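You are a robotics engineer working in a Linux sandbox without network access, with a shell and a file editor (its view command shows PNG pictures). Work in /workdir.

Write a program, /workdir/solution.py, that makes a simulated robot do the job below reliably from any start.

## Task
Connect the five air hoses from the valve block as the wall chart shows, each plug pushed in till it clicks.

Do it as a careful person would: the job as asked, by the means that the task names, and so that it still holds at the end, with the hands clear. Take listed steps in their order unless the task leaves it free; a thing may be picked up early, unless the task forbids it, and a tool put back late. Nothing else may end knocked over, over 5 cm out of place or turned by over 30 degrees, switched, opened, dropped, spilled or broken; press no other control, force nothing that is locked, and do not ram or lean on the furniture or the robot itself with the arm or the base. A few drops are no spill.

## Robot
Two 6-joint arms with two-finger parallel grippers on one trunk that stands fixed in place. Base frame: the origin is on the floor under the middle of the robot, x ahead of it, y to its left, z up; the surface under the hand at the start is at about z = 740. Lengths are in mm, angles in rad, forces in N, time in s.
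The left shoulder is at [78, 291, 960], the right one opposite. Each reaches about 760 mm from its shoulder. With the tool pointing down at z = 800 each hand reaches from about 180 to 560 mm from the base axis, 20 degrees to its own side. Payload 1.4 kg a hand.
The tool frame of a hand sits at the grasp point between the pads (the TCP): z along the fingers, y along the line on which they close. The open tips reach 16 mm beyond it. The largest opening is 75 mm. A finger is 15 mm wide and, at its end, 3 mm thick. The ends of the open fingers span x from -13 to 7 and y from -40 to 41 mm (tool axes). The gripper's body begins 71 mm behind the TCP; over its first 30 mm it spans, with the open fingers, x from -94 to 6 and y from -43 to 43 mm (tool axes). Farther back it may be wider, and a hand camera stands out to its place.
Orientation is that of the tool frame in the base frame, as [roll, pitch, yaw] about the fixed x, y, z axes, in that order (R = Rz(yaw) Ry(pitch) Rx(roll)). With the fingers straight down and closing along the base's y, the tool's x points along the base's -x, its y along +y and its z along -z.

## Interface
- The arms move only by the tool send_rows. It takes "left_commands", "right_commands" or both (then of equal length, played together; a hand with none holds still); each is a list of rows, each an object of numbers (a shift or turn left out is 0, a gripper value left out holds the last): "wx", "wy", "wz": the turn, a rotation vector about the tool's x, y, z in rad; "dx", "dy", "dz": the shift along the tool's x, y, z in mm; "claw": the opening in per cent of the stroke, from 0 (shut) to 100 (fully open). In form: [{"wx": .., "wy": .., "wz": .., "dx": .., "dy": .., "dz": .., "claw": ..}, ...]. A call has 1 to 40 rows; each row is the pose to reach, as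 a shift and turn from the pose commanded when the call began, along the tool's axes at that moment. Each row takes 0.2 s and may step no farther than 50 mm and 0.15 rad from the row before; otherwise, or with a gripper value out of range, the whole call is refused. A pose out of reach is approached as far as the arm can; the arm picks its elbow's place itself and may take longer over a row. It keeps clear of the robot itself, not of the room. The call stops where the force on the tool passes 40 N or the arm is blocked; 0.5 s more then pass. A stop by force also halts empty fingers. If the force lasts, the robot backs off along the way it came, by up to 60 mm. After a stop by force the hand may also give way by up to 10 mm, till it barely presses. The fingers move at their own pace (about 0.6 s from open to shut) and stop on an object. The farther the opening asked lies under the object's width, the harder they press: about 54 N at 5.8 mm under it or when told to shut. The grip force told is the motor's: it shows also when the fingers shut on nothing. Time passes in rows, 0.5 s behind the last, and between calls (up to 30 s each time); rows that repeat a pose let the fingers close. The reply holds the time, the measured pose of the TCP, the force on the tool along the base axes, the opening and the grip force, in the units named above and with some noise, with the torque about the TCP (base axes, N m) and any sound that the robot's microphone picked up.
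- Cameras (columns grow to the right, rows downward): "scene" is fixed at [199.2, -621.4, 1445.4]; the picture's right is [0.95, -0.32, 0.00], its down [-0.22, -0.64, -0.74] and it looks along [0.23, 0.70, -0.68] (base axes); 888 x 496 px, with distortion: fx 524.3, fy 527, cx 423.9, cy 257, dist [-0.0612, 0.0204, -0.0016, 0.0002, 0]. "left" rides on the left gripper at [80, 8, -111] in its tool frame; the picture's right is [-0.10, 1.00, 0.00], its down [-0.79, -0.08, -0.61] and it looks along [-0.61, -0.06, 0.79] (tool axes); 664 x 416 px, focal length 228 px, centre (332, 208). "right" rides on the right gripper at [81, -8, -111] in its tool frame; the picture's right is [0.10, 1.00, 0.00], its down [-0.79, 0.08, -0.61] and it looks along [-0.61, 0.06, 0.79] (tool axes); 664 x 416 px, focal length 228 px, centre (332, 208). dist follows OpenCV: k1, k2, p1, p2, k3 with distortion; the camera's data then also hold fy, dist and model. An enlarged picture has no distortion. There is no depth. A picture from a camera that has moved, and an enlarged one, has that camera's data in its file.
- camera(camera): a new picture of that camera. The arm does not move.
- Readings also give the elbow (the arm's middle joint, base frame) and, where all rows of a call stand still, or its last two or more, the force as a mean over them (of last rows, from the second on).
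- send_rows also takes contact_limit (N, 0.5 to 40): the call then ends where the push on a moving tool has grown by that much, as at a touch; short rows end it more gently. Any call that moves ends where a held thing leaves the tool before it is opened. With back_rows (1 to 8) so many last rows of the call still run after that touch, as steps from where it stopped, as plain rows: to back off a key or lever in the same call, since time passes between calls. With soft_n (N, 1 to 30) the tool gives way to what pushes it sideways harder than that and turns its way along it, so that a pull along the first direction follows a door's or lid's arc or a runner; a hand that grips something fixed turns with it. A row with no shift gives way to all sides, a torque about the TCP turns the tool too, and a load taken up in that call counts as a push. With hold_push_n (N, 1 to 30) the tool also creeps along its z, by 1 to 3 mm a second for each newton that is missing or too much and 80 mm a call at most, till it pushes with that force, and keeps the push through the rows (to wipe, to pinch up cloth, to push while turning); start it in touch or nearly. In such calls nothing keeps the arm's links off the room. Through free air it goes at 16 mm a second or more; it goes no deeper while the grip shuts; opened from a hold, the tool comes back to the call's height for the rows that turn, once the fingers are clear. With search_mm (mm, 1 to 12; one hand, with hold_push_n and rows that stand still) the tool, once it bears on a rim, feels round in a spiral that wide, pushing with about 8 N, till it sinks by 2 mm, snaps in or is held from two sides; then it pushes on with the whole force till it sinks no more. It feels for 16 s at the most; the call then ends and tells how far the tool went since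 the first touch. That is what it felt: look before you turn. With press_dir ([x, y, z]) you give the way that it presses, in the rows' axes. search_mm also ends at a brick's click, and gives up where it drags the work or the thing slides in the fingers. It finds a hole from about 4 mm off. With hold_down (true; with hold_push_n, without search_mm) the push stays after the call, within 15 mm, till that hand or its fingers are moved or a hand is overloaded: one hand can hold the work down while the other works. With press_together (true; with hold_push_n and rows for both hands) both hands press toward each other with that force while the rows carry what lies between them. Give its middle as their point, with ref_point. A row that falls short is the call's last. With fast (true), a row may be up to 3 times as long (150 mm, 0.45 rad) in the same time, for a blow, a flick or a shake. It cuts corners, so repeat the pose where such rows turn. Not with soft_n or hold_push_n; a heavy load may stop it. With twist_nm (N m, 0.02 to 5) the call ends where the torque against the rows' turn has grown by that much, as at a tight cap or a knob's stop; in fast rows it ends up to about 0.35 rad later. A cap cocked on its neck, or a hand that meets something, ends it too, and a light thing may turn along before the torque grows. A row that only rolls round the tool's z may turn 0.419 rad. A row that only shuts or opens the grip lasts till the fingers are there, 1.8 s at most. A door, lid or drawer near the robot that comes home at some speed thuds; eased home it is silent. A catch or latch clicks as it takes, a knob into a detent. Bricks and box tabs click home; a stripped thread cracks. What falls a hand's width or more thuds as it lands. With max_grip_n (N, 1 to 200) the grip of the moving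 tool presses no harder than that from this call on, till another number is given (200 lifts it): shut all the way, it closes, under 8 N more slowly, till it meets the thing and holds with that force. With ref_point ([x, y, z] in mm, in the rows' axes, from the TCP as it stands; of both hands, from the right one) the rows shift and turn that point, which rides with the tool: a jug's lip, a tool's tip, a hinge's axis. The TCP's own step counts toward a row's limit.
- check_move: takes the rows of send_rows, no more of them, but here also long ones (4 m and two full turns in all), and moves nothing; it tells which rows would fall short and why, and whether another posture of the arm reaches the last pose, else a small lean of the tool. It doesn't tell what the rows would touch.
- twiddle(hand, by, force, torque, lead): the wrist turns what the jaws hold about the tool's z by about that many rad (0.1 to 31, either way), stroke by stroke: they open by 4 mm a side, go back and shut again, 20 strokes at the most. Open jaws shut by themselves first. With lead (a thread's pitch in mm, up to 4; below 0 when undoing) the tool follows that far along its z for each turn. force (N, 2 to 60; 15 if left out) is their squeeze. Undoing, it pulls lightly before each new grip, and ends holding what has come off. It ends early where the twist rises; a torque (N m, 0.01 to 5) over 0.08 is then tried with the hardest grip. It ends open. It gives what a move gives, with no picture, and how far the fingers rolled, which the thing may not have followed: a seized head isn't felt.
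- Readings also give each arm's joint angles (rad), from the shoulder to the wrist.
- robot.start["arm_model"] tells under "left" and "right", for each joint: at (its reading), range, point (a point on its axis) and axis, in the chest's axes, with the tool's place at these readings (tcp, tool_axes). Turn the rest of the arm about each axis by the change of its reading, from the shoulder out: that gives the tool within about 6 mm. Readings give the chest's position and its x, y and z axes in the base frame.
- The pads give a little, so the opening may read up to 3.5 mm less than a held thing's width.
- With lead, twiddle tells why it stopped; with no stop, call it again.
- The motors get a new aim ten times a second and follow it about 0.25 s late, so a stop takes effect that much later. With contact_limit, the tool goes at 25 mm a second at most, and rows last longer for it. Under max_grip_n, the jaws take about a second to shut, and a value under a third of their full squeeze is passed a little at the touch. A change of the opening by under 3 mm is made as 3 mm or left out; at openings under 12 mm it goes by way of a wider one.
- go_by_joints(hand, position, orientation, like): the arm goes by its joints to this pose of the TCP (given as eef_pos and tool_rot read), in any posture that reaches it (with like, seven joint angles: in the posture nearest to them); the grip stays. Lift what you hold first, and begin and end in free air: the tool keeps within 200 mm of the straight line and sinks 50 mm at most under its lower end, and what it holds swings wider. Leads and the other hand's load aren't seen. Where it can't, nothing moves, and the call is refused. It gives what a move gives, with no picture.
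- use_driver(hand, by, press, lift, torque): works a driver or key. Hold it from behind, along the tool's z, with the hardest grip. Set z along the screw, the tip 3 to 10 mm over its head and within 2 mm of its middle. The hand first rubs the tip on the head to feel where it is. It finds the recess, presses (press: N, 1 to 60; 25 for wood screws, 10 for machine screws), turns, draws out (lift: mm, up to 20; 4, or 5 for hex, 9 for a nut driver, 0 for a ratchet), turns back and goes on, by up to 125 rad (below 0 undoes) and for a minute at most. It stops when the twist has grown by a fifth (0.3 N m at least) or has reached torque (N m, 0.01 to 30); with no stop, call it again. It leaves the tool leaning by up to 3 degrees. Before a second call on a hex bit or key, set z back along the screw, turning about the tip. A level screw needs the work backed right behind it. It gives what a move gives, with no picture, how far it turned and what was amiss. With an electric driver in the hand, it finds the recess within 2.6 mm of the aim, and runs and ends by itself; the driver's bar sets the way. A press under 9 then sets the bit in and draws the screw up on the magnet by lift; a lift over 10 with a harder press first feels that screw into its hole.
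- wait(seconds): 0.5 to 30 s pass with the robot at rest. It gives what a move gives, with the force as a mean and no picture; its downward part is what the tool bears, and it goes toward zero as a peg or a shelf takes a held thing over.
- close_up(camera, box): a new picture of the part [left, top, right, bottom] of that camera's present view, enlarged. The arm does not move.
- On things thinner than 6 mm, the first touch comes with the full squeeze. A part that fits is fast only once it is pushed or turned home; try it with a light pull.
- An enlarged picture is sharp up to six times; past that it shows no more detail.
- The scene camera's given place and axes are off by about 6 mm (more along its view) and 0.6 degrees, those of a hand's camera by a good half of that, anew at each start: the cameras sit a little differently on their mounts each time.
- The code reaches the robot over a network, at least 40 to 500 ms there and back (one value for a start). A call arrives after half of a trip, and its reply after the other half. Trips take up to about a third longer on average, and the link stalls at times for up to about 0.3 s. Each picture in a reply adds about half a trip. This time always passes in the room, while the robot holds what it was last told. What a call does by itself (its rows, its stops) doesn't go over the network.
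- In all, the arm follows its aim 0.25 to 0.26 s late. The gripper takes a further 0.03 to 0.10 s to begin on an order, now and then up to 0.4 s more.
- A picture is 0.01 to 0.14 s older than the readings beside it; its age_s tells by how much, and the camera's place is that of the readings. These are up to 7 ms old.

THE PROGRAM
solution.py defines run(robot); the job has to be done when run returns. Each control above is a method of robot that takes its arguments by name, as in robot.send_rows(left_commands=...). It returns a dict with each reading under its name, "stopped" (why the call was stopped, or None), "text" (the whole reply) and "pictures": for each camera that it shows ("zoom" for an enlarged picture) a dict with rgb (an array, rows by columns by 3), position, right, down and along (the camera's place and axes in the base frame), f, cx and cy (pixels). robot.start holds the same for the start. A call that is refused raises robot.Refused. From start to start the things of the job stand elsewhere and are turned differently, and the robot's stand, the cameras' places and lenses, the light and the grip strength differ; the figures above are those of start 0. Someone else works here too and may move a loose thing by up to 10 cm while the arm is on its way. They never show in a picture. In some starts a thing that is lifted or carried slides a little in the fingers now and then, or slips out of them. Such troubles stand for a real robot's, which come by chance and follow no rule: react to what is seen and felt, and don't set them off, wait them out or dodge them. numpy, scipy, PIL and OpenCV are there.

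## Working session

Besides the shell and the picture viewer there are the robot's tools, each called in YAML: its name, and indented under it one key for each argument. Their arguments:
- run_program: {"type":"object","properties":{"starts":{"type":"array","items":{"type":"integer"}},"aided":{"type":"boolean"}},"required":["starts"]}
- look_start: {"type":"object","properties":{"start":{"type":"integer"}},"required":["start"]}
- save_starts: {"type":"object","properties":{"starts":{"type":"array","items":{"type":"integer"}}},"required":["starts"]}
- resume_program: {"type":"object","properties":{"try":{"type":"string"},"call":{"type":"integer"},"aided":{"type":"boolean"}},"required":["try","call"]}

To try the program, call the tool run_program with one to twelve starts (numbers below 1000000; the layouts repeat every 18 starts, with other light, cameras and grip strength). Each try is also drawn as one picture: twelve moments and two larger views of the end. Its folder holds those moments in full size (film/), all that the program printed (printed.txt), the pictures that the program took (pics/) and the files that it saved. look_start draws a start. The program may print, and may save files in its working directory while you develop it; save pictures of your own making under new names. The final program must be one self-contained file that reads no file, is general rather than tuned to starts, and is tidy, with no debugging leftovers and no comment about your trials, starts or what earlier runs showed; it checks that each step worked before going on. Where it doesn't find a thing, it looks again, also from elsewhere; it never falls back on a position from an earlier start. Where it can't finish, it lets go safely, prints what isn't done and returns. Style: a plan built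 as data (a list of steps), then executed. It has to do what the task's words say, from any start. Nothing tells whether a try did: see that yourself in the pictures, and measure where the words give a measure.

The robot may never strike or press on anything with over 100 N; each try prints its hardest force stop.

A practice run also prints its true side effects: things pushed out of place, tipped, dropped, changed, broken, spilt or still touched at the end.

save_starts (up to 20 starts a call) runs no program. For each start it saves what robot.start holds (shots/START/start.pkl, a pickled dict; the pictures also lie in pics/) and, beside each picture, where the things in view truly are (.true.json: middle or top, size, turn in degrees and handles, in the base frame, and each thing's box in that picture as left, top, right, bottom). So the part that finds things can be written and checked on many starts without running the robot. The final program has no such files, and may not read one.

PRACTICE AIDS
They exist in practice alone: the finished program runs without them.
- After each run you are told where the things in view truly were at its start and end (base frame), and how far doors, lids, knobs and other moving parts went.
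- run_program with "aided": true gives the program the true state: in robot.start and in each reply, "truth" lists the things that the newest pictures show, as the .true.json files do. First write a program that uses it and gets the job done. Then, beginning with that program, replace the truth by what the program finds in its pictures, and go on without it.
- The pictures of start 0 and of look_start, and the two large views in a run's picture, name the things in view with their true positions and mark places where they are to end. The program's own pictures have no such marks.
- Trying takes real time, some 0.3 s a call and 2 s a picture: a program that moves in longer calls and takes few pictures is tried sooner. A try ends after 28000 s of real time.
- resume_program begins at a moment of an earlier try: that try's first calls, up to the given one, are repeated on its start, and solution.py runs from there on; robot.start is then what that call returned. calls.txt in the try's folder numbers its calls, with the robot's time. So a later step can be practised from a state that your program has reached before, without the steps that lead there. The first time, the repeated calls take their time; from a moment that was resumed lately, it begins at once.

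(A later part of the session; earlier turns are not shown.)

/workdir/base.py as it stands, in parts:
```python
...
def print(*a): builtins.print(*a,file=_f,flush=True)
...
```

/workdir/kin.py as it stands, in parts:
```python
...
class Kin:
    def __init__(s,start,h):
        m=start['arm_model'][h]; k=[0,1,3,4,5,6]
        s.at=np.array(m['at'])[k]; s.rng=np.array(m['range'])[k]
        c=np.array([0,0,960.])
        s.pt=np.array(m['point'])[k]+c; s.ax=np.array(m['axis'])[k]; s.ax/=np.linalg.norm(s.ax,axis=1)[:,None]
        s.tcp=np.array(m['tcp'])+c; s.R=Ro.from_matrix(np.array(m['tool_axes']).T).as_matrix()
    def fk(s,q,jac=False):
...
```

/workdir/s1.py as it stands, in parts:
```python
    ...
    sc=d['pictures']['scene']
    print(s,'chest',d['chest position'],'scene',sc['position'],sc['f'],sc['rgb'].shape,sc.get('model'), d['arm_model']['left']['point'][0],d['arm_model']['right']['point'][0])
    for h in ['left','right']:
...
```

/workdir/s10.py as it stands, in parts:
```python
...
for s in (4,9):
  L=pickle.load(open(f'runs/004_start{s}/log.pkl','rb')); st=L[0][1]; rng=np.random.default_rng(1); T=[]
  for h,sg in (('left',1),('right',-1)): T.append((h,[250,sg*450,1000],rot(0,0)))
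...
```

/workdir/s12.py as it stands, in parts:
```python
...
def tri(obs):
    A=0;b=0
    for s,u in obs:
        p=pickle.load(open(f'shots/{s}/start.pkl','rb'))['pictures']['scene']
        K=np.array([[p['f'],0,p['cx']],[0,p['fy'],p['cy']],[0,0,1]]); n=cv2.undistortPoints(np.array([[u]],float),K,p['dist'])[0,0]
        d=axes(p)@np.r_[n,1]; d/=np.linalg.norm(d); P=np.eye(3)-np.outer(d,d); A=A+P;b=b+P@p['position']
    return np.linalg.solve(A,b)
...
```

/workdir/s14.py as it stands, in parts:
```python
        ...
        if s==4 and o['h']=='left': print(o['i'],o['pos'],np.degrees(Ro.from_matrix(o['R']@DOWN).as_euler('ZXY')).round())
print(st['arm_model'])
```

View /workdir/v/a.png

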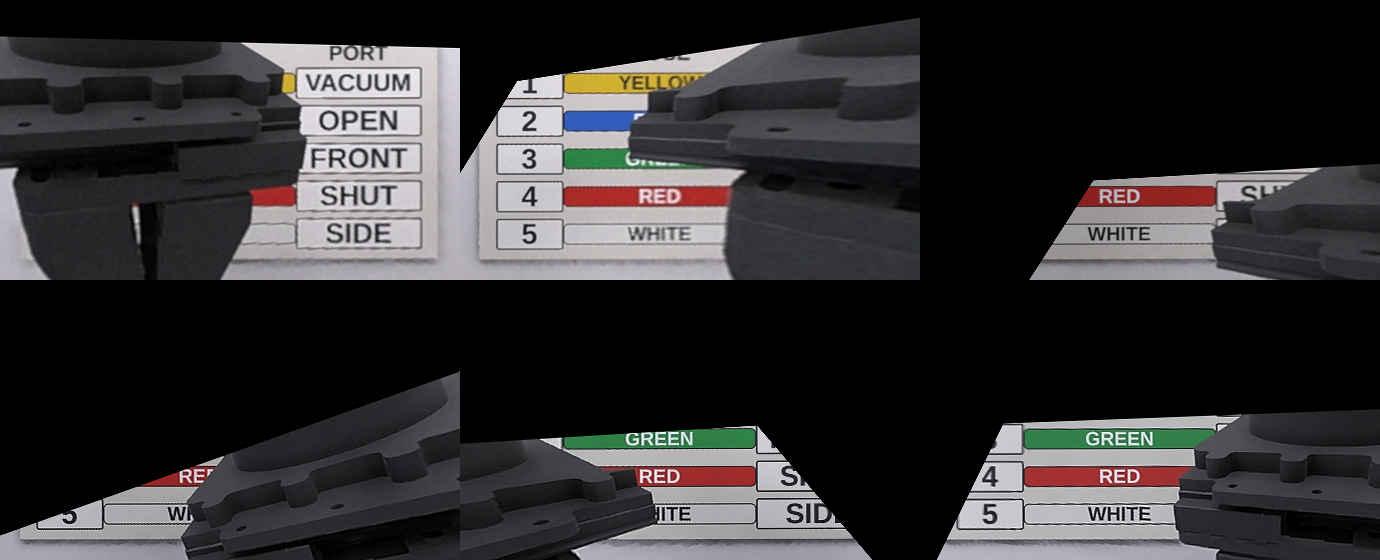

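```bash
mkdir -p /workdir/old /workdir/src && cd /workdir && mv s[0-9]*.py exp*.py old/ && cat > src/p1_geometry.py <<'E'
"""Connect five air hoses between the valve block and the ports that the wall chart names.

All planning is done in the rack's frame: its origin lies on the table under the middle valve's
socket, x points into the rack, y to the left and z up. Lengths are in mm and forces in N.
"""
import itertools
from dataclasses import dataclass

import cv2
import numpy as np
from scipy.optimize import least_squares, linear_sum_assignment
from scipy.spatial.transform import Rotation

X, Y, Z = np.eye(3)

# The rack and the chart behind it.
SOCKETS = np.array([[0.0, y, 42.0] for y in (300, 170, 72, 36, 0, -36, -72, -150, -228, -306)])
VALVES = (2, 3, 4, 5, 6)
PORTS = (0, 1, 7, 8, 9)
RING_INNER, RING_OUTER = 5.5, 8.5
LABEL_RISE = 20.5
CHART_ROWS = np.array([[150.5, 0.0, 291.0 - 37.6 * row] for row in range(5)])
BAR_LEFT, BAR_RIGHT, BAR_HEIGHT = 125.5, -66.5, 19.0
CHART_VALVE_Y, CHART_PORT_Y = 159.5, -130.0
HUES = {"red": 0.0, "yellow": 48.0, "green": 135.0, "blue": 220.0}
COLOURS = (*HUES, "white")

# A plug, measured along its axis from its rear end.
COLLAR_END, SLEEVE_END, SHOULDER_END, PLUG_LENGTH = 6.0, 24.0, 31.7, 44.6
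COLLAR_RADIUS, PLUG_RADIUS, NOSE_RADIUS = 4.95, 6.65, 2.95

# The gripper, in tool axes. The heel is the fingertips' corner on the camera's side.
STROKE = 75.0
HEEL = np.array([6.0, 0.0, 16.0])


class Setback(Exception):
    """A step did not work out; it may be tried again."""


# ---------------------------------------------------------------- geometry

def unit(vector):
    return vector / np.linalg.norm(vector, axis=-1, keepdims=True)


def turn(rotation_vector):
    return cv2.Rodrigues(np.array(rotation_vector, float))[0]


def turn_of(matrix):
    return cv2.Rodrigues(np.ascontiguousarray(matrix))[0].ravel()


def frame(position, axes):
    result = np.eye(4)
    result[:3, :3], result[:3, 3] = axes, position
    return result


def inverse(pose):
    return frame(-pose[:3, :3].T @ pose[:3, 3], pose[:3, :3].T)


def carry(pose, points):
    return np.asarray(points, float) @ pose[:3, :3].T + pose[:3, 3]


def shifted(pose, shift):
    return frame(pose[:3, 3] + shift, pose[:3, :3])


def between(first, last, share):
    step = inverse(first) @ last
    return first @ frame(share * step[:3, 3], turn(share * turn_of(step[:3, :3])))


def attitude(yaw, tilt, roll=0.0):
    """Tool axes, from degrees: the fingers hang down, lean ahead by tilt and face along yaw."""
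    lean = Rotation.from_euler("ZXY", [yaw, roll, -tilt], degrees=True)
    return lean.as_matrix() @ np.diag([-1.0, 1.0, -1.0])


def grid(centre, across, down, half_width, half_height, pitch):
    """Points of a plane patch, as rows by columns by 3."""
    columns = np.arange(-round(half_width / pitch), round(half_width / pitch) + 1) * pitch
    rows = np.arange(-round(half_height / pitch), round(half_height / pitch) + 1) * pitch
    return centre + columns[None, :, None] * across + rows[:, None, None] * down


def gripper_parts(opening):
    """Corner points of the two fingers and of the gripper's body, in tool axes."""
    outline = [(6, 16, 3), (-6.5, 16, 3), (6, -8, 8), (-28, -8, 8), (6, -50, 22),
               (-50, -32, 16), (-70, -45, 22), (-97, -52, 22), (6, -71, 22)]
    fingers = [np.array([(x, side * (opening / 2 + share * thickness), z)
                         for x, z, thickness in outline for share in (0, 1)]) for side in (-1, 1)]
    body = np.array(list(itertools.product((-94, 6), (-43, 43), (-71, -110))), float)
    return [*fingers, body]


class View:
    """A hand camera's picture together with the camera's place in the rack's frame."""

    def __init__(self, picture, joints, camera, gripper):
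        self.rgb = picture["rgb"].astype(np.float32)
        self.focal = picture["f"]
        self.centre = np.array([picture["cx"], picture["cy"]]) - 0.5
        self.joints = joints
        self.camera = camera
        self.free = np.ones(self.rgb.shape[:2], np.float32)
        for part in gripper:
            cv2.fillConvexPoly(self.free, cv2.convexHull(self.project(part).astype(np.int32)), 0)

    @property
    def eye(self):
        return self.camera[:3, 3]

    def project(self, points):
        local = carry(inverse(self.camera), points)
        return local[..., :2] / np.maximum(local[..., 2:], 1.0) * self.focal + self.centre

    def bearings(self, pixels):
        """Unit rays through the pixels, in the camera's own axes."""
        flat = (np.asarray(pixels, float) - self.centre) / self.focal
        return unit(np.concatenate([flat, np.ones_like(flat[..., :1])], axis=-1))

    def bearing_of(self, points):
        return unit(carry(inverse(self.camera), points))

    def sample(self, points, image=None):
        """The picture at a rows by columns array of points."""
        pixels = self.project(points).astype(np.float32)
        return cv2.remap(self.rgb if image is None else image, pixels, None, cv2.INTER_LINEAR)

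    def shows(self, points):
        return self.sample(points, self.free) > 0.99

    def pixel_size(self, point, normal):
        """The longest stretch of a plane that one pixel covers there."""
        sight = point - self.eye
        return (sight @ self.camera[:3, 2]) / self.focal / max(abs(unit(sight) @ normal), 0.01)
E
cat > src/p2_arm.py <<'E'


# ---------------------------------------------------------------- the arms

class Chain:
    """An arm's kinematics as its motors report them, in the robot's base frame."""

    USED = [0, 1, 3, 4, 5, 6]

    def __init__(self, start, hand):
        model = start["arm_model"][hand]
        chest = np.array(start["chest position"], float)
        self.zero = np.array(model["at"])[self.USED]
        self.limits = np.array(model["range"])[self.USED]
        self.points = np.array(model["point"])[self.USED] + chest
        self.axes = unit(np.array(model["axis"])[self.USED])
        tool_axes = Rotation.from_matrix(np.array(model["tool_axes"]).T).as_matrix()
        self.tool = frame(np.array(model["tcp"]) + chest, tool_axes)

    def forward(self, joints):
        """The tool's pose, and a point on each joint's axis with that axis."""
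        axes, shift = np.eye(3), np.zeros(3)
        points, directions = np.empty((6, 3)), np.empty((6, 3))
        for index, (point, axis) in enumerate(zip(self.points, self.axes)):
            points[index], directions[index] = axes @ point + shift, axes @ axis
            axes = axes @ turn(axis * (joints[index] - self.zero[index]))
            shift = points[index] - axes @ point
        return frame(shift, axes) @ self.tool, points, directions

    def pose(self, joints):
        return self.forward(joints)[0]

    def solve(self, pose, joints=None):
        """Joint angles for a pose, whatever their limits; None if it is out of reach."""
        if joints is None:
            joints = self.guess(pose)
        for _ in range(40):
            now, points, axes = self.forward(joints)
            miss = np.r_[pose[:3, 3] - now[:3, 3], 200 * turn_of(pose[:3, :3] @ now[:3, :3].T)]
            if np.linalg.norm(miss) < 0.02:
                return joints
            slopes = np.hstack([np.cross(axes, now[:3, 3] - points), 200 * axes])
            step = np.linalg.solve(slopes @ slopes.T + 9 * np.eye(6), slopes @ miss)
            joints = joints + step / max(1.0, np.abs(step).max() / 0.5)
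        return None

    def guess(self, pose):
        wrist = carry(pose @ inverse(self.tool), self.points[5]) - self.points[0]
        heading = np.arctan2(wrist[1], wrist[0])
        joints = np.array([heading * self.axes[0, 2], 0.4, 1.8, 0.8, 1.57, 0.0])
        now, _, axes = self.forward(joints)
        joints[5] = turn_of(pose[:3, :3] @ now[:3, :3].T) @ axes[5]
        return joints

    def margin(self, joints):
        """How far the joints are from their nearest limit; below zero if they cannot be had."""
        if joints is None:
            return -1.0
        return np.minimum(joints - self.limits[:, 0], self.limits[:, 1] - joints).min()


class Arm:
    """One arm with its camera: where it truly is in the rack's frame, and how it is moved."""

    STIFFNESS = np.array([80.0, 80.0, 80.0, 10.0, 10.0, 10.0]) * 1000
    MID_JOINTS = np.array([0.5, 0.5, 1.7, 0.7, 1.6, 0.4])
    # Unknowns: joint offsets, joint gains, shift and turn of the shoulder, and of the camera.
    SPREAD = np.r_[[0.04] * 6, [0.012] * 6, 200, 200, 15, 0.02, 0.03, 0.05, [3.0] * 3, [0.006] * 3]
    USUAL = np.r_[[0.0] * 12, -500, 0, -740, [0.0] * 9]

    def __init__(self, robot, hand):
        self.robot, self.hand = robot, hand
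        self.side = 1 if hand == "left" else -1
        self.chain = Chain(robot.start, hand)
        self.errors = self.USUAL.copy()
        self.sightings, self.fingertips = [], []
        self.take(robot.start)
        self.command = self.reading
        picture = robot.start["pictures"][hand]
        axes = np.array([picture["right"], picture["down"], picture["along"]]).T
        camera = frame(picture["position"], Rotation.from_matrix(axes).as_matrix())
        self.mount = inverse(self.reading) @ camera
        self.lens = picture

    def take(self, reply):
        axes = Rotation.from_euler("xyz", reply[f"{self.hand}_tool_rot"]).as_matrix()
        rough = np.array(reply[f"{self.hand}_joint angles"])[Chain.USED]
        self.reply = reply
        self.reading = frame(reply[f"{self.hand}_eef_pos"], axes)
        self.opening = reply[f"{self.hand}_width"]
        exact = self.chain.solve(self.reading, rough)
        self.joints = rough if exact is None else exact

    # Where the arm truly is.

    def base(self, errors=None):
        errors = self.errors if errors is None else errors
        axes, shoulder = turn(errors[15:18]), self.chain.points[0]
        return frame(shoulder + errors[12:15] - axes @ shoulder, axes)

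    def tool_at(self, joints, errors=None):
        errors = self.errors if errors is None else errors
        true_joints = joints + errors[:6] + errors[6:12] * (joints - self.MID_JOINTS)
        return self.base(errors) @ self.chain.pose(true_joints)

    def camera_mount(self, errors=None):
        errors = self.errors if errors is None else errors
        return shifted(self.mount, errors[18:21]) @ frame(0, turn(errors[21:]))

    @property
    def tool(self):
        return self.tool_at(self.joints)

    def joints_for(self, pose, near=None):
        true_joints = self.chain.solve(inverse(self.base()) @ pose, near)
        if true_joints is None:
            return None
        offsets, gains = self.errors[:6], self.errors[6:12]
        return (true_joints - offsets + gains * self.MID_JOINTS) / (1 + gains)

    def margin(self, pose):
        return self.chain.margin(self.joints_for(pose))

    def misses(self, errors):
        """By how many milliradians each landmark lies beside where the camera saw it."""
        mount = self.camera_mount(errors)
        parts = [unit(carry(inverse(self.tool_at(joints, errors) @ mount), points)) - bearings
                 for joints, points, bearings in self.sightings]
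        parts += [unit(carry(inverse(mount), points)) - bearings
                  for points, bearings in self.fingertips]
        return 1000 * np.vstack(parts)

    def calibrate(self):
        """Fit the arm's errors to all the landmarks that it has seen."""
        def residuals(scaled):
            misses = self.misses(self.USUAL + scaled * self.SPREAD).ravel() / 1.5
            return np.r_[misses / (1 + (misses / 2) ** 2) ** 0.25, scaled]

        fit = least_squares(residuals, (self.errors - self.USUAL) / self.SPREAD, ftol=1e-4)
        self.errors = self.USUAL + fit.x * self.SPREAD

    # Pictures.

    def look(self, at=None, zoom=1.0):
        """A picture of the whole view, or an enlarged one round a point."""
        tool = self.tool
        camera = tool @ self.camera_mount()
        if at is None:
            reply = self.robot.camera(camera=self.hand)
        else:
            size = np.array(self.lens["rgb"].shape[1::-1])
            half = size / zoom / 2
            middle = np.clip(View(self.lens, None, camera, []).project(at), half, size - half)
            box = [int(round(edge)) for edge in (*(middle - half), *(middle + half))]
            reply = self.robot.close_up(camera=self.hand, box=box)
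        picture = reply["pictures"][self.hand if at is None else "zoom"]
        gripper = [carry(tool, part) for part in gripper_parts(self.opening)]
        return View(picture, self.joints, camera, gripper)

    def replace_camera(self, view):
        view.camera = self.tool_at(view.joints) @ self.camera_mount()

    # Motion.

    def send(self, commands, opening=None, pace=45.0):
        """Run through poses given as the motors read them; a stop on the way is a setback."""
        rows, last = [], self.command
        for command in commands:
            step = inverse(last) @ command
            count = max(np.linalg.norm(step[:3, 3]) / pace,
                        np.linalg.norm(turn_of(step[:3, :3])) / 0.14, 1)
            for share in np.linspace(0, 1, int(np.ceil(count)) + 1)[1:]:
                row = inverse(self.command) @ between(last, command, share)
                rows.append(row)
            last = command
        while rows:
            batch, rows = rows[:40], rows[40:]
            rows = [inverse(batch[-1]) @ row for row in rows]
            self.send_batch(batch, opening)

    def send_batch(self, batch, opening):
        names = ("dx", "dy", "dz", "wx", "wy", "wz")
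        claw = {} if opening is None else {"claw": 100 * opening / STROKE}
        rows = [dict(zip(names, map(float, (*row[:3, 3], *turn_of(row[:3, :3])))), **claw)
                for row in batch]
        self.take(self.robot.send_rows(**{f"{self.hand}_commands": rows}))
        if self.reply["stopped"]:
            self.command = self.reading
            raise Setback(f"the {self.hand} arm stopped: {self.reply['stopped']}")
        self.command = self.command @ batch[-1]

    def follow(self, path, opening=None, pace=45.0):
        self.send([self.chain.pose(joints) for joints in path], opening, pace)

    def grip(self, opening):
        self.send([self.command], opening)

    def lead(self):
        """How far the motors' aims lie ahead of the joints."""
        aims = self.chain.solve(self.command, self.joints)
        return np.zeros(6) if aims is None else aims - self.joints

    def reachable_joints(self, pose):
        joints = self.joints_for(pose, self.joints)
        if self.chain.margin(joints) < 0:
            raise Setback(f"the {self.hand} arm does not reach the place")
        return joints

    def settle(self, pose, tolerance=0.5, tries=4):
        """Go straight to a pose nearby and make up for what the soft joints fall short."""
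        joints = self.reachable_joints(pose)
        for _ in range(tries):
            self.follow([joints + np.clip(self.lead(), -0.05, 0.05)], pace=20.0)
            if np.linalg.norm(self.tool[:3, 3] - pose[:3, 3]) < tolerance:
                break
E
cat > src/p3_rack.py <<'E'


# ---------------------------------------------------------------- seeing the rack and the chart

def blueness(rgb):
    return rgb[..., 2] - rgb[..., 0]


def chroma(rgb):
    return rgb.max(axis=-1) - rgb.min(axis=-1)


def blurred(image, sigma):
    return cv2.GaussianBlur(np.asarray(image, np.float32), (0, 0), sigma)


def peaks(scores, least, spacing):
    """Local maxima as (score, column, row), the best first, to a fraction of a cell."""
    tops = (scores >= cv2.dilate(scores, np.ones((spacing, spacing)))) & (scores > least)
    found = []
    for row, column in np.argwhere(tops[1:-1, 1:-1]) + 1:
        lines = scores[row, column - 1:column + 2], scores[row - 1:row + 2, column]
        right, down = ((c - a) / (2 * (2 * b - a - c) + 1e-9) for a, b, c in lines)
        found.append((scores[row, column], column + right, row + down))
    return sorted(found, reverse=True)


def ring_shape(points):
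    radius = np.linalg.norm(points, axis=-1)
    return np.clip(np.minimum(radius - RING_INNER, RING_OUTER - radius) + 0.5, 0, 1)


def bar_end_shape(points, side):
    inside = np.minimum(-side * points[..., 1], BAR_HEIGHT / 2 - np.abs(points[..., 2]))
    return np.clip(inside + 0.5, 0, 1)


def match_upright(view, centre, reach, feature, shape, least, pitch=0.5):
    """Places near centre, in the upright plane through it, where the picture has that shape."""
    half = 13.0
    points = grid(centre, Y, Z, reach[0] + half, reach[1] + half, pitch)
    softness = 0.3 * view.pixel_size(centre, X) / pitch
    template = blurred(shape(grid(0, Y, Z, half, half, pitch)), softness)
    image = feature(view.sample(points))
    scores = cv2.matchTemplate(image, template, cv2.TM_CCOEFF_NORMED)
    contrast = cv2.matchTemplate(image, template, cv2.TM_CCOEFF) / (template.var() * template.size)
    hidden = (~view.shows(points)).astype(np.float32)
    covered = cv2.matchTemplate(hidden, np.ones_like(template), cv2.TM_CCORR)
    corner = points[0, 0] + half * (Y + Z)
    return [corner + pitch * (column * Y + row * Z)
            for _, column, row in peaks(scores, least, int(10 / pitch) + 1)
            if covered[round(row), round(column)] < 1 and contrast[round(row), round(column)] > 12]


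def find_socket_row(view):
    """Pick the row of sockets out of all blue rings in view; gives (sockets, bearings)."""
    rings = match_upright(view, SOCKETS[4], (480, 110), blueness, ring_shape, 0.5, 1.0)[:14]
    rings = np.array(sorted(rings, key=lambda ring: -ring[1]))
    best, best_score = [], 0.0
    for first, last in itertools.combinations(range(len(rings)), 2):
        line = unit(rings[first] - rings[last])
        row = rings[np.linalg.norm(np.cross(rings - rings[last], line), axis=1) < 3]
        if len(row) < 6 or line[1] < 0.95 or len(row) <= len(best):
            continue
        seen = row[:, 1]
        for picks in itertools.combinations(seen, 3):
            for known in itertools.combinations(SOCKETS[:, 1], 3):
                terms = np.array([[y, 1, -y * pick] for y, pick in zip(known, picks)])
                scale, shift, slant = np.linalg.lstsq(terms, picks, rcond=None)[0]
                if not 0.6 < scale < 1.6 or abs(slant) > 1e-3:
                    continue
                expected = (scale * SOCKETS[:, 1] + shift) / (1 + slant * SOCKETS[:, 1])
                gaps = np.abs(expected[:, None] - seen)
                score = np.clip(1 - (gaps.min(axis=1) / 4) ** 2, 0, 1).sum()
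                if score > best_score:
                    best, best_score = [(i, row[j]) for i, j in np.argwhere(gaps < 4)], score
    if len(best) < 7:
        return None
    return SOCKETS[[i for i, _ in best]], view.bearing_of([ring for _, ring in best])


def find_landmarks(view):
    """Socket rings and ends of the chart's colour bars near their expected places."""
    marks = [(socket, blueness, ring_shape, 0.7) for socket in SOCKETS]
    for row, (end, side) in itertools.product(CHART_ROWS, ((BAR_LEFT, 1), (BAR_RIGHT, -1))):
        marks.append((row + end * Y, chroma, lambda p, side=side: bar_end_shape(p, side), 0.85))
    points, places = [], []
    for point, feature, shape, least in marks:
        if view.shows(point[None, None]).all() and 0 < view.pixel_size(point, X) < 3.2:
            for place in match_upright(view, point, (16, 16), feature, shape, least)[:1]:
                points.append(point)
                places.append(place)
    return (np.array(points), view.bearing_of(places)) if points else None


def find_fingertips(view, tips):
    """Bearings of the two dark fingertips against the table, or None."""
    grey = blurred(view.rgb.max(axis=-1), 1.0)
    reach = int(view.focal * 0.075)
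    pixels = []
    for column, row in view.project(tips).astype(int):
        left, top = max(column - reach, 0), max(row - reach, 0)
        window = grey[top:row + reach, left:column + reach]
        dark = window < (np.median(window) + np.percentile(window[-3:], 10)) / 2
        _, labels = cv2.connectedComponents(dark.astype(np.uint8))
        rows, columns = np.nonzero(labels == np.bincount(labels[-1], minlength=2)[1:].argmax() + 1)
        if len(rows) < 50 or rows.min() == 0:
            return None
        end = columns[rows <= rows.min() + view.focal * 0.008]
        if np.ptp(end) > view.focal * 0.035:
            return None
        pixels.append((left + end.mean(), top + rows.min() - 0.5))
    return view.bearings(pixels)


def lettering(view, centre, half_width, half_height):
    """The dark writing on an upright sign, cropped and scaled so that two can be compared."""
    points = grid(centre, -Y, -Z, half_width, half_height, half_height / 30)
    grey = view.sample(points).mean(axis=-1)
    paper, ink = np.percentile(grey, 80), np.percentile(grey, 2)
    if not view.shows(points).all() or ink > 0.65 * paper:
        raise Setback("a sign cannot be read")
    left, top, width, height = cv2.boundingRect((grey < (paper + ink) / 2).astype(np.uint8))
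    word = cv2.resize(grey[top:top + height, left:left + width], (96, 32))
    word = blurred(word, 2.0).ravel()
    return unit(word - word.mean())


def colour_shares(rgb):
    """How well each pixel fits each hue of hose, from 0 to 1."""
    hue, saturation, value = cv2.split(cv2.cvtColor(rgb, cv2.COLOR_RGB2HSV))
    vivid = np.clip((saturation - 0.3) / 0.2, 0, 1) * np.clip(saturation * value / 12 - 1, 0, 1)
    return {colour: vivid * np.clip((32 - np.abs((hue - usual + 180) % 360 - 180)) / 12, 0, 1)
            for colour, usual in HUES.items()}


def pair_up(likeness, least):
    """For each row the column that goes with it; every pair has to be a clear match."""
    rows, columns = linear_sum_assignment(likeness, maximize=True)
    if likeness[rows, columns].min() < least:
        raise Setback("the chart does not clearly match the rack")
    return columns


def read_chart(chart_views, label_views):
    """The chart's rows as (colour, the valve's socket, the port's socket)."""
    valve_view, bar_view, port_view = chart_views
    bars = []
    for row in CHART_ROWS:
        shares = colour_shares(bar_view.sample(grid(row + (BAR_LEFT - 22) * Y, Y, Z, 14, 5, 1)))
        shares = [share.mean() for share in shares.values()]
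        bars.append([*shares, 1 - max(shares)])
    columns = [[COLOURS[index] for index in pair_up(np.array(bars), 0.5)]]
    for view, y, width, sockets, label_width in ((valve_view, CHART_VALVE_Y, 20, VALVES, 7.5),
                                                 (port_view, CHART_PORT_Y, 58, PORTS, 20.7)):
        entries = [lettering(view, row + y * Y, width, 12) for row in CHART_ROWS]
        labels = [lettering(label_views[i], SOCKETS[i] + LABEL_RISE * Z, label_width, 6.7)
                  for i in sockets]
        columns.append([sockets[i] for i in pair_up(np.array(entries) @ np.array(labels).T, 0.5)])
    return list(zip(*columns))
E
cat > dev.py <<'E'
import sys, pickle, builtins, glob, types, time, os
import numpy as np, cv2
np.set_printoptions(precision=2,suppress=True,linewidth=220)
def source(): return ''.join(open(f).read() for f in sorted(glob.glob('/workdir/src/p*.py')))
def load(src=None):
    m=types.ModuleType('sol'); sys.modules['sol']=m; src=src or source()
    import linecache; linecache.cache['sol.py']=(len(src),None,src.splitlines(True),'sol.py')
    exec(compile(src,'sol.py','exec'),m.__dict__)
    def gs(v):
        d=dict(v.__dict__); d['rgb']=cv2.imencode('.png',d['rgb'].astype(np.uint8),[cv2.IMWRITE_PNG_COMPRESSION,1])[1]; d['free']=cv2.imencode('.png',d['free'].astype(np.uint8))[1]; return d
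    def ss(v,d):
        v.__dict__.update(d); v.rgb=cv2.imdecode(d['rgb'],1).astype(np.float32); v.free=cv2.imdecode(d['free'],0).astype(np.float32)
    m.View.__getstate__=gs; m.View.__setstate__=ss
    return m
class Rec:
    def __init__(s,robot):
        s.r=robot; s.start=robot.start; s.Refused=robot.Refused; s.n=0; s.truth={}; s.t=0
        s.f=open('log.txt','w'); os.makedirs('rec',exist_ok=True); s.k=0; s.note(robot.start)
    def note(s,r):
        s.t=r.get('t',s.t)
        if r.get('truth'): s.truth=r['truth']
    def log(s,*a): builtins.print(f'[{s.n} {s.t:.0f}]',*a,file=s.f,flush=True)
    def dump(s,name,obj):
        s.k+=1; pickle.dump(obj,open(f'rec/{s.k:04d}_{s.n}_{name}.pkl','wb')); return s.k
    def __getattr__(s,name):
        def f(**kw):
            r=getattr(s.r,name)(**kw); s.n+=1; s.note(r)
            ex={k:v for k,v in r.items() if not k.startswith(('left','right','chest')) and k not in('t','text','truth','pictures') and v}
            if ex: s.log('   reply',name,ex)
            return r
        return f
def save(n,im): cv2.imwrite(n,np.ascontiguousarray(np.clip(im,0,255).astype(np.uint8)[...,::-1]) if im.ndim==3 else np.clip(im,0,255).astype(np.uint8))
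def mont(n,ims,cols,scale=1):
    ims=[cv2.resize(np.asarray(i,np.float32),None,fx=scale,fy=scale,interpolation=cv2.INTER_AREA if scale<1 else cv2.INTER_LINEAR) for i in ims]; ims=[np.dstack([i]*3) if i.ndim==2 else i for i in ims]
    h=max(i.shape[0] for i in ims)+2; w=max(i.shape[1] for i in ims)+2; out=np.zeros((h*-(-len(ims)//cols),w*cols,3))
    for k,i in enumerate(ims): out[k//cols*h:k//cols*h+i.shape[0],k%cols*w:k%cols*w+i.shape[1]]=i
    save(n,out)
def recs(run,name='*'): return [pickle.load(open(f,'rb')) for f in sorted(glob.glob(f'/workdir/runs/{run}/rec/*_{name}.pkl'))]
E
cat > t1.py <<'E'
from dev import *
S=load()
from sol import *
# fingertips in start pictures, and calibration on the recorded views
for s in (4,6,9):
    L=pickle.load(open(f'runs/004_start{s}/log.pkl','rb'))
    class R: start=L[0][1]
    for h in('left','right'):
        a=Arm(R,h); views=[]
        for k,r in L:
            if k=='rows': a.take(r)
            if k==h:
                R.camera=lambda camera:r; views.append(a.look())
        t=time.time(); ok=[]
        for v in views:
            f=find_socket_row(v) if v.pixel_size(SOCKETS[4],X)>0 else None; ok.append(0 if f is None else len(f[0]))
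        print(s,h,ok,time.time()-t)
        if max(ok)==0: continue
        v0=views[int(np.argmax(ok))]; a.sightings.append((v0.joints,*find_socket_row(v0))); a.calibrate(); a.sightings=[]
        n=[]
        for v in sorted(views,key=lambda v:np.linalg.norm(v.joints-v0.joints)):
            a.replace_camera(v); f=find_landmarks(v); n.append(0 if f is None else len(f[0]))
            if f: a.sightings.append((v.joints,*f)); a.calibrate()
        m=np.linalg.norm(a.misses(a.errors),axis=1); print(n,np.percentile(m,[50,90,99,100]),a.errors[12:15],a.errors[18:21],time.time()-t)
E
python3 t1.py
```

```text
4 left [0, 0, 7, 0, 7, 0, 10, 0, 8, 0, 0, 7, 0, 0, 8, 0, 7, 7, 0, 0, 8, 0, 0, 0, 8, 7, 9, 0, 8, 7] 3.4084038734436035
[8, 9, 5, 2, 6, 3, 4, 2, 9, 3, 7, 2, 1, 3, 1, 2, 4, 3, 4, 1, 5, 4, 4, 3, 1, 4, 7, 5, 1, 0] [2.37 4.76 6.11 6.13] [-484.39   98.2  -743.11] [-3.57 -1.39 -0.94] 12.190709829330444
4 right [0, 9, 0, 7, 0, 0, 0, 0, 0, 0, 0, 0, 0, 0, 0, 7, 0, 0, 0, 0, 0, 7, 0, 7, 10, 7, 0, 0, 0, 0] 3.0701065063476562
[9, 5, 4, 3, 4, 6, 6, 7, 9, 6, 5, 7, 2, 6, 7, 4, 5, 4, 9, 7, 3, 3, 8, 2, 7, 8, 7, 3, 7, 3] [ 3.08  7.25 12.36 19.49] [-484.32  103.97 -752.28] [-0.44 -2.41 -5.64] 15.143762826919556
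6 left [0, 0, 7, 0, 7, 0, 10, 0, 10, 0, 0, 8, 0, 7, 8, 0, 7, 7, 0, 0, 0, 0, 0, 0, 7, 7, 7, 0, 9, 8] 2.686955451965332
[14, 11, 7, 4, 7, 5, 4, 3, 10, 4, 4, 4, 6, 4, 4, 5, 3, 5, 5, 1, 9, 6, 6, 5, 3, 6, 7, 8, 2, 2] [2.16 4.56 7.43 9.68] [-477.67  -52.06 -748.62] [ 0.49 -2.88 -5.25] 11.58681058883667
6 right [0, 8, 0, 7, 0, 0, 0, 0, 0, 0, 0, 0, 0, 0, 0, 9, 0, 0, 0, 0, 0, 0, 0, 7, 8, 8, 0, 0, 7, 0] 1.937941074371338
[7, 10, 5, 3, 2, 6, 7, 7, 3, 5, 6, 6, 6, 6, 3, 2, 3, 4, 5, 3, 9, 2, 3, 3, 4, 5, 2, 6, 8, 10] [2.29 5.34 7.13 7.35] [-494.61  -49.83 -741.5 ] [ 2.32  1.21 -9.89] 11.376237392425537
9 left [0, 0, 0, 0, 0, 0, 9, 0, 9, 0, 0, 0, 0, 0, 0, 0, 0, 0, 0, 0, 0, 7, 0, 0, 0, 8, 0, 0, 9, 0] 2.2597453594207764
[13, 13, 6, 8, 11, 9, 4, 3, 9, 6, 5, 6, 4, 8, 6, 4, 7, 8, 4, 4, 6, 10, 5, 5, 8, 8, 6, 10, 3, 3] [ 2.31  5.22 13.33 13.56] [-556.3  -101.9  -742.51] [ 2.08  1.44 -2.23] 11.353404521942139
9 right [0, 7, 0, 0, 0, 0, 0, 0, 0, 0, 0, 0, 0, 0, 0, 8, 0, 0, 0, 0, 0, 7, 0, 0, 9, 7, 0, 0, 0, 0] 1.5691611766815186
[13, 7, 4, 4, 3, 4, 6, 6, 5, 6, 7, 2, 9, 6, 2, 9, 3, 2, 5, 6, 2, 12, 7, 2, 2, 2, 4, 2, 2, 2] [2.35 4.4  7.95 9.71] [-541.76  -98.38 -743.76] [ 0.98 -0.11 -6.11] 10.464829683303833
```

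```bash
cd /workdir && cat > t2.py <<'E'
from dev import *
S=load()
from sol import *
from collections import defaultdict
for s,o0 in ((4,[495,-100,740]),(6,[495,50,740]),(9,[545,100,740])):
    obs,P=pickle.load(open(f'v/ba{s}.pkl','rb')); D=defaultdict(list)
    for o in obs:
        v=View(o['p'],None,frame(o['C']-o0,o['A']),[])
        v.free=View(o['p'],None,frame(o['p']['position'],np.array([o['p'][k] for k in('right','down','along')]).T),[carry(frame(o['pos'],o['R']),p) for p in gripper_parts(0)]).free
        f=find_landmarks(v)
        if f:
            for p,b in zip(*f): D[tuple(p)].append((v.eye,o['A']@b))
    for p,l in sorted(D.items()):
        if len(l)<4: continue
        C=np.array([c for c,b in l]);B=np.array([b for c,b in l])
        f=least_squares(lambda x:1000*(unit(x-C)-B).ravel(),np.array(p),loss='soft_l1'); print(s,np.array(p),len(l),f.x-p,np.median(np.linalg.norm(f.fun.reshape(-1,3),axis=1)).round(1))
save('v/a.png',v.rgb*(.6+.4*v.free[...,None])+[60,0,0]*(1-v.free[...,None]))
E
python3 t2.py
```

```text
4 [   0. -306.   42.] 11 [ 1.28  1.21 -2.29] 0.3
4 [   0. -228.   42.] 13 [ 1.35  1.   -2.53] 0.5
4 [   0. -150.   42.] 24 [ 1.31  1.03 -2.7 ] 0.4
4 [  0. -72.  42.] 27 [ 0.9   1.15 -2.67] 0.4
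4 [  0. -36.  42.] 24 [ 0.87  1.12 -2.73] 0.4
4 [ 0.  0. 42.] 22 [ 0.72  1.1  -2.71] 0.4
4 [ 0. 36. 42.] 25 [ 0.64  1.06 -2.8 ] 0.4
4 [ 0. 72. 42.] 32 [ 0.58  0.99 -2.86] 0.5
4 [  0. 170.  42.] 36 [ 0.46  0.77 -3.13] 0.7
4 [  0. 300.  42.] 26 [ 0.35  0.36 -3.37] 0.6
4 [150.5 -66.5 178.2] 12 [ 0.63  2.22 -1.95] 0.5
4 [150.5 -66.5 215.8] 7 [ 0.57  2.34 -1.78] 0.4
4 [150.5 125.5 178.2] 10 [ 0.04  0.43 -2.36] 0.4
4 [150.5 125.5 215.8] 6 [ 0.13  0.18 -2.22] 0.5
6 [   0. -306.   42.] 23 [ 2.98  0.03 -2.35] 0.4
6 [   0. -228.   42.] 26 [ 2.45 -0.04 -2.15] 0.4
6 [   0. -150.   42.] 24 [ 2.14 -0.2  -2.02] 0.5
6 [  0. -72.  42.] 32 [ 1.96 -0.36 -2.1 ] 0.5
6 [  0. -36.  42.] 34 [ 1.86 -0.45 -2.16] 0.6
6 [ 0.  0. 42.] 37 [ 1.82 -0.46 -2.25] 0.6
6 [ 0. 36. 42.] 33 [ 1.72 -0.45 -2.25] 0.7
6 [ 0. 72. 42.] 32 [ 1.54 -0.49 -2.19] 0.6
6 [  0. 170.  42.] 25 [ 1.23 -0.38 -2.2 ] 0.6
6 [  0. 300.  42.] 16 [ 0.43 -0.55 -1.81] 0.5
6 [150.5 -66.5 178.2] 8 [ 0.16  0.58 -0.12] 0.5
6 [150.5 -66.5 215.8] 5 [-0.28  0.64  0.03] 0.3
6 [150.5 125.5 178.2] 8 [ 0.29 -0.7  -0.02] 0.3
6 [150.5 125.5 215.8] 7 [-0.16 -0.75  0.23] 0.2
9 [   0. -306.   42.] 27 [ 1.35  1.52 -1.88] 0.4
9 [   0. -228.   42.] 27 [ 1.13  1.32 -1.87] 0.4
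9 [   0. -150.   42.] 37 [ 0.96  1.14 -1.96] 0.4
9 [  0. -72.  42.] 37 [ 0.77  0.94 -2.08] 0.5
9 [  0. -36.  42.] 31 [ 0.67  0.85 -2.1 ] 0.4
9 [ 0.  0. 42.] 29 [ 0.64  0.78 -2.17] 0.4
9 [ 0. 36. 42.] 28 [ 0.55  0.75 -2.16] 0.4
9 [ 0. 72. 42.] 28 [ 0.44  0.68 -2.21] 0.4
9 [  0. 170.  42.] 25 [ 0.12  0.54 -2.29] 0.5
9 [  0. 300.  42.] 12 [-0.44  0.17 -2.32] 0.4
9 [150.5 -66.5 178.2] 14 [-0.44  2.07 -0.9 ] 0.4
9 [150.5 -66.5 215.8] 11 [-1.03  2.32 -0.83] 0.5
9 [150.5 -66.5 253.4] 6 [-1.16  2.05 -0.93] 0.2
9 [150.5 125.5 178.2] 12 [-0.32  0.31 -1.23] 0.4
9 [150.5 125.5 215.8] 9 [-0.38  0.18 -1.12] 0.4
9 [150.5 125.5 253.4] 8 [-0.83  0.27 -1.15] 0.3
9 [150.5 125.5 291. ] 5 [-0.94  0.37 -1.07] 0.2
```

View /workdir/v/a.png

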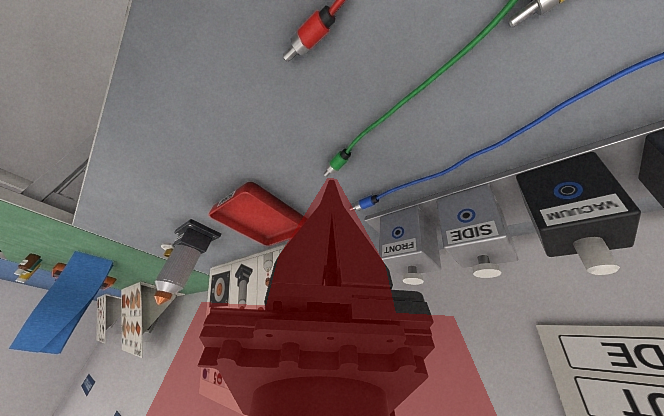

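```bash
cd /workdir && sed -i 's/291.0 - 37.6/292.0 - 37.6/; s/BAR_LEFT, BAR_RIGHT, BAR_HEIGHT = 125.5, -66.5, 19.0/BAR_LEFT, BAR_RIGHT, BAR_HEIGHT = 125.1, -65.3, 19.0/' src/p1_geometry.py && cat > src/p2b_path.py <<'E'

    # Keeping clear of the room.

    def clearance(self, pose, opening, held=None):
        """The least gap between the hand, with the plug it holds, and the things round it."""
        points = hand_points(opening)
        if held is not None:
            points = np.vstack([points, held.hull()])
        points = carry(pose, points)
        return min(gap_to_boxes(points, ROOM_BOXES),
                   gap_to_boxes(carry(inverse(self.base()), points), ROBOT_BOXES))

    def leg(self, first, last, bow):
        """Joint angles along a way that is straight (bow 0) or as the joints swing (bow 1)."""
        ends = self.tool_at(first)[:3, 3], self.tool_at(last)[:3, 3]
        count = max(np.linalg.norm(ends[1] - ends[0]) / 38, np.abs(last - first).max() / 0.11, 1)
        path = []
        for share in np.linspace(0, 1, int(np.ceil(count)) + 1)[1:]:
            joints = first + share * (last - first)
            pose = self.tool_at(joints)
            aside = ends[0] + share * (ends[1] - ends[0]) - pose[:3, 3]
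            path.append(self.joints_for(shifted(pose, (1 - bow) * aside), joints))
        return path

    def route(self, goal, opening, held):
        """A way up, across and down that keeps within the joints' limits and clear of the room."""
        here = self.tool
        needed = min(12.0, *(self.clearance(pose, opening, held) - 1.5 for pose in (here, goal)))
        for height, bow in itertools.product((75, 105, 135, 180), (0.0, 0.5, 1.0)):
            raised = [shifted(pose, max(0.0, height - pose[2, 3]) * Z) for pose in (here, goal)]
            stops = [self.joints, self.joints_for(raised[0], self.joints),
                     self.joints_for(raised[1]), self.joints_for(goal)]
            if any(self.chain.margin(joints) < 0.01 for joints in stops[1:]):
                continue
            legs = [self.leg(first, last, bend)
                    for first, last, bend in zip(stops, stops[1:], (0.0, bow, 0.0))]
            path = [joints for leg in legs for joints in leg]
            if (all(self.chain.margin(joints) > 0.005 for joints in path)
                    and all(self.tool_at(joints)[2, 3] > 60 for joints in legs[1])
                    and all(self.clearance(self.tool_at(joints), opening, held) >= needed
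                            for joints in path)):
                return path
        raise Setback(f"the {self.hand} arm has no clear way to the place")

    def travel(self, goal, opening=None, held=None):
        widest = self.opening if opening is None else max(opening, self.opening)
        self.follow(self.route(goal, widest, held), opening, 45.0 if held is None else 25.0)

    def own_pose(self, x, y, z, yaw=0.0, tilt=0.0, roll=0.0):
        """A pose given for the left arm in the base frame, mirrored for the right arm."""
        axes = attitude(self.side * yaw, tilt, self.side * roll)
        return frame(carry(self.base(), (x, self.side * y, z)), axes)

    def park(self):
        goal = self.own_pose(240, 440, 990, 25)
        if np.linalg.norm(self.tool[:3, 3] - goal[:3, 3]) > 30:
            self.travel(goal)
E
python3 - <<'E'
p='/workdir/src/p1_geometry.py'; s=open(p).read()
s=s.replace('''HEEL = np.array([6.0, 0.0, 16.0])
''','''HEEL = np.array([6.0, 0.0, 16.0])

# What the hands keep clear of, as lower and upper corners: the rack's plate, blocks, coils and
# knobs, the wall and the things beside the rack; and, in the base frame, the robot's own stand.
ROOM_BOXES = np.array([[(-7, -350, 0), (110, 350, 8)], [(0, -340, 0), (110, 340, 74)],
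                       [(8, -92, 0), (110, 92, 95)], [(18, -330, 0), (110, -130, 102)],
                       [(145, -900, 0), (400, 900, 900)], [(-170, -900, 0), (150, -430, 170)],
                       [(-60, 450, 0), (150, 900, 170)]], float)
ROBOT_BOXES = np.array([[(-200, -420, 795), (170, 420, 855)]], float)
''')
s=s.replace('''class View:''','''def hand_points(opening):
    """Points along the edges of the fingers, the gripper's body and its camera, in tool axes."""
    *fingers, body = gripper_parts(opening)
    camera = np.array(list(itertools.product((58, 108), (-32, 32), (-98, -145))), float)
    edges = [(finger[first], finger[last]) for finger in fingers for inner in (0, 1)
             for chain in ((1, 5, 9, 17), (1, 3, 7, 11, 13, 15, 9))
             for first, last in itertools.pairwise(np.array(chain) - inner)]
    edges += [(box[first], box[last]) for box in (body, camera)
              for first, last in ((0, 2), (2, 6), (6, 4), (4, 0), (1, 3), (5, 7))]
    return np.linspace(*np.swapaxes(edges, 0, 1), 12).reshape(-1, 3)


def gap_to_boxes(points, boxes):
    outside = np.maximum(boxes[:, 0] - points[:, None], points[:, None] - boxes[:, 1])
    return (np.linalg.norm(np.maximum(outside, 0), axis=-1)
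            + np.minimum(outside.max(axis=-1), 0)).min()


class View:''')
open(p,'w').write(s)
E
python3 --version
cat > src/p5_setup.py <<'E'


# ---------------------------------------------------------------- getting to know the place

# Poses are (x, y, z, yaw, tilt, roll) of the left hand in the base frame. FIRST_LOOKS are where
# the rack is sought; in CALIBRATION_LOOKS x counts from the rack's face.
FIRST_LOOKS = ((330, 60, 930, 0, 45), (330, -20, 940, 0, 50), (340, 140, 950, -10, 48),
               (390, 40, 910, 0, 45), (290, 60, 960, -10, 42))
CALIBRATION_LOOKS = ((-140, 130, 890, 0, 42), (-90, 210, 840, 0, 35), (-45, 270, 800, 0, 30),
                     (-110, 340, 820, -25, 30), (-160, 260, 830, -55, 25),
                     (-170, 180, 800, -80, 30), (-130, 40, 860, -40, 15), (-45, -10, 800, 0, 30),
                     (-150, 90, 830, 25, 30), (-170, 170, 810, 55, 28), (-140, 200, 830, 75, 15),
                     (-200, 300, 900, 10, 5))


def locate_rack(arm):
    for look in FIRST_LOOKS:
        arm.travel(arm.own_pose(*look), opening=0.0)
        view = arm.look()
        row = find_socket_row(view)
        if row is not None:
            arm.sightings = [(view.joints, *row)]
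            arm.calibrate()
            if np.median(np.linalg.norm(arm.misses(arm.errors), axis=1)) < 3:
                return
            arm.sightings, arm.errors = [], arm.USUAL.copy()
    raise Setback("the rack's sockets are not to be seen")


def measure_fingers(arm):
    """See where the fingertips lie in the hand's own camera."""
    found = []
    for x, y in ((300, 200), (350, 150), (320, 90), (380, 250), (280, 280), (360, 40)):
        arm.travel(arm.own_pose(x, y, 860, 0, -20), opening=STROKE)
        arm.grip(STROKE)
        tips = HEEL + np.outer((-1, 1), Y) * (arm.opening / 2 + 1.5)
        bearings = find_fingertips(arm.look(carry(arm.tool, HEEL), 3.6), carry(arm.tool, tips))
        if bearings is None:
            continue
        if any(np.abs(bearings - other).max() < 0.002 for other in found):
            arm.fingertips = [(tips, bearings)] * 3
            return
        found.append(bearings)
    raise Setback(f"the {arm.hand} fingertips are not to be seen")


def calibrate_arm(arm):
    """Learn the arm's errors from how the rack and the chart look from many poses."""
    locate_rack(arm)
    for x, *rest in CALIBRATION_LOOKS:
        face = carry(inverse(arm.base()), SOCKETS[4])[0]
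        pose = arm.own_pose(face + x, *rest)
        if arm.margin(pose) < 0.05 or arm.clearance(pose, 0.0) < 15:
            continue
        arm.travel(pose)
        view = arm.look()
        landmarks = find_landmarks(view)
        if landmarks is not None:
            arm.sightings.append((view.joints, *landmarks))
            arm.calibrate()
    measure_fingers(arm)
    arm.calibrate()
    misses = np.linalg.norm(arm.misses(arm.errors), axis=1)
    if len(arm.sightings) < 6 or np.percentile(misses, 75) > 7:
        raise Setback(f"the {arm.hand} camera's views of the rack do not agree")


def study_chart(arm, y):
    face = carry(inverse(arm.base()), SOCKETS[4])[0]
    arm.travel(arm.own_pose(face - 130, y, 900, 0, 50), opening=0.0)
    label_views = [arm.look(socket + LABEL_RISE * Z, 6) for socket in SOCKETS]
    arm.travel(arm.own_pose(face - 50, y, 1040, 0, 78))
    columns = CHART_VALVE_Y, BAR_LEFT, CHART_PORT_Y
    return read_chart([arm.look(CHART_ROWS[2] + y * Y, 2.4) for y in columns], label_views)
E
cat > hooks.py <<'E'
from dev import *
import traceback
def hook(S,R,name,post=None,cls=None,dump=True):
    o=S if cls is None else getattr(S,cls)
    if not hasattr(o,name): return
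    f=getattr(o,name)
    def g(*a,**k):
        try: r=f(*a,**k)
        except S.Setback as e:
            R.log('  !',name,e, R.dump(name,(a,k,None)) if dump else ''); raise
        i=R.dump(name,(a,k,r)) if dump else None
        if post: post(i,r,*a,**k)
        return r
    setattr(o,name,g)
def armstate(a): return {k:v for k,v in a.__dict__.items() if k not in('robot','reply')}
E
cat > solution.py <<'E'
import sys; sys.path.insert(0,'/workdir')
from hooks import *
def run(robot):
    S=load(); R=Rec(robot)
    for n in('find_socket_row','find_landmarks','find_fingertips','read_chart'): hook(S,R,n,lambda i,r,*a,n=n:R.log(n,i,r if n=='read_chart' or r is None else len(r[0])))
    hook(S,R,'send_batch',lambda i,r,a,b,o:R.log(' ',a.hand[0],len(b),a.tool[:3,3],'lead',a.lead()*1000),'Arm',False)
    arms=[S.Arm(R,h) for h in('left','right')]
    try:
        for a,o in (arms,arms[::-1]):
            o.park(); S.calibrate_arm(a); m=np.linalg.norm(a.misses(a.errors),axis=1)
            R.log('CAL',a.hand,len(a.sightings),np.percentile(m,[50,90,100]),m[-2:],a.errors[12:15],a.errors[18:21]); R.dump('arm',armstate(a))
            try: S.study_chart(a,60)
            except S.Setback as e: R.log('CHART',e)
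            for p in((260,250,960,0,-5),(400,230,940,0,-5),(330,40,950,0,-5)):
                a.travel(a.own_pose(*p),0.0); v=a.look(); T=R.truth; R.dump('survey',(v,T,a.base()))
                if p[0]!=330:
                    for t in T:
                        if 'plug' in t['name'] and t['centre'][1]*a.side>0 and (t['centre'][0]>320)==(p[0]>300):
                            c=S.carry(a.base(),t['centre']); c[2]=7; R.dump('plug',(a.look(c,5),t,c))
            a.travel(a.own_pose(330,150,900,0,-60)); R.dump('back',a.look())
    except Exception as e: R.log(traceback.format_exc()); print('EXC',e)
E
```

```text
Python 3.13.15
```

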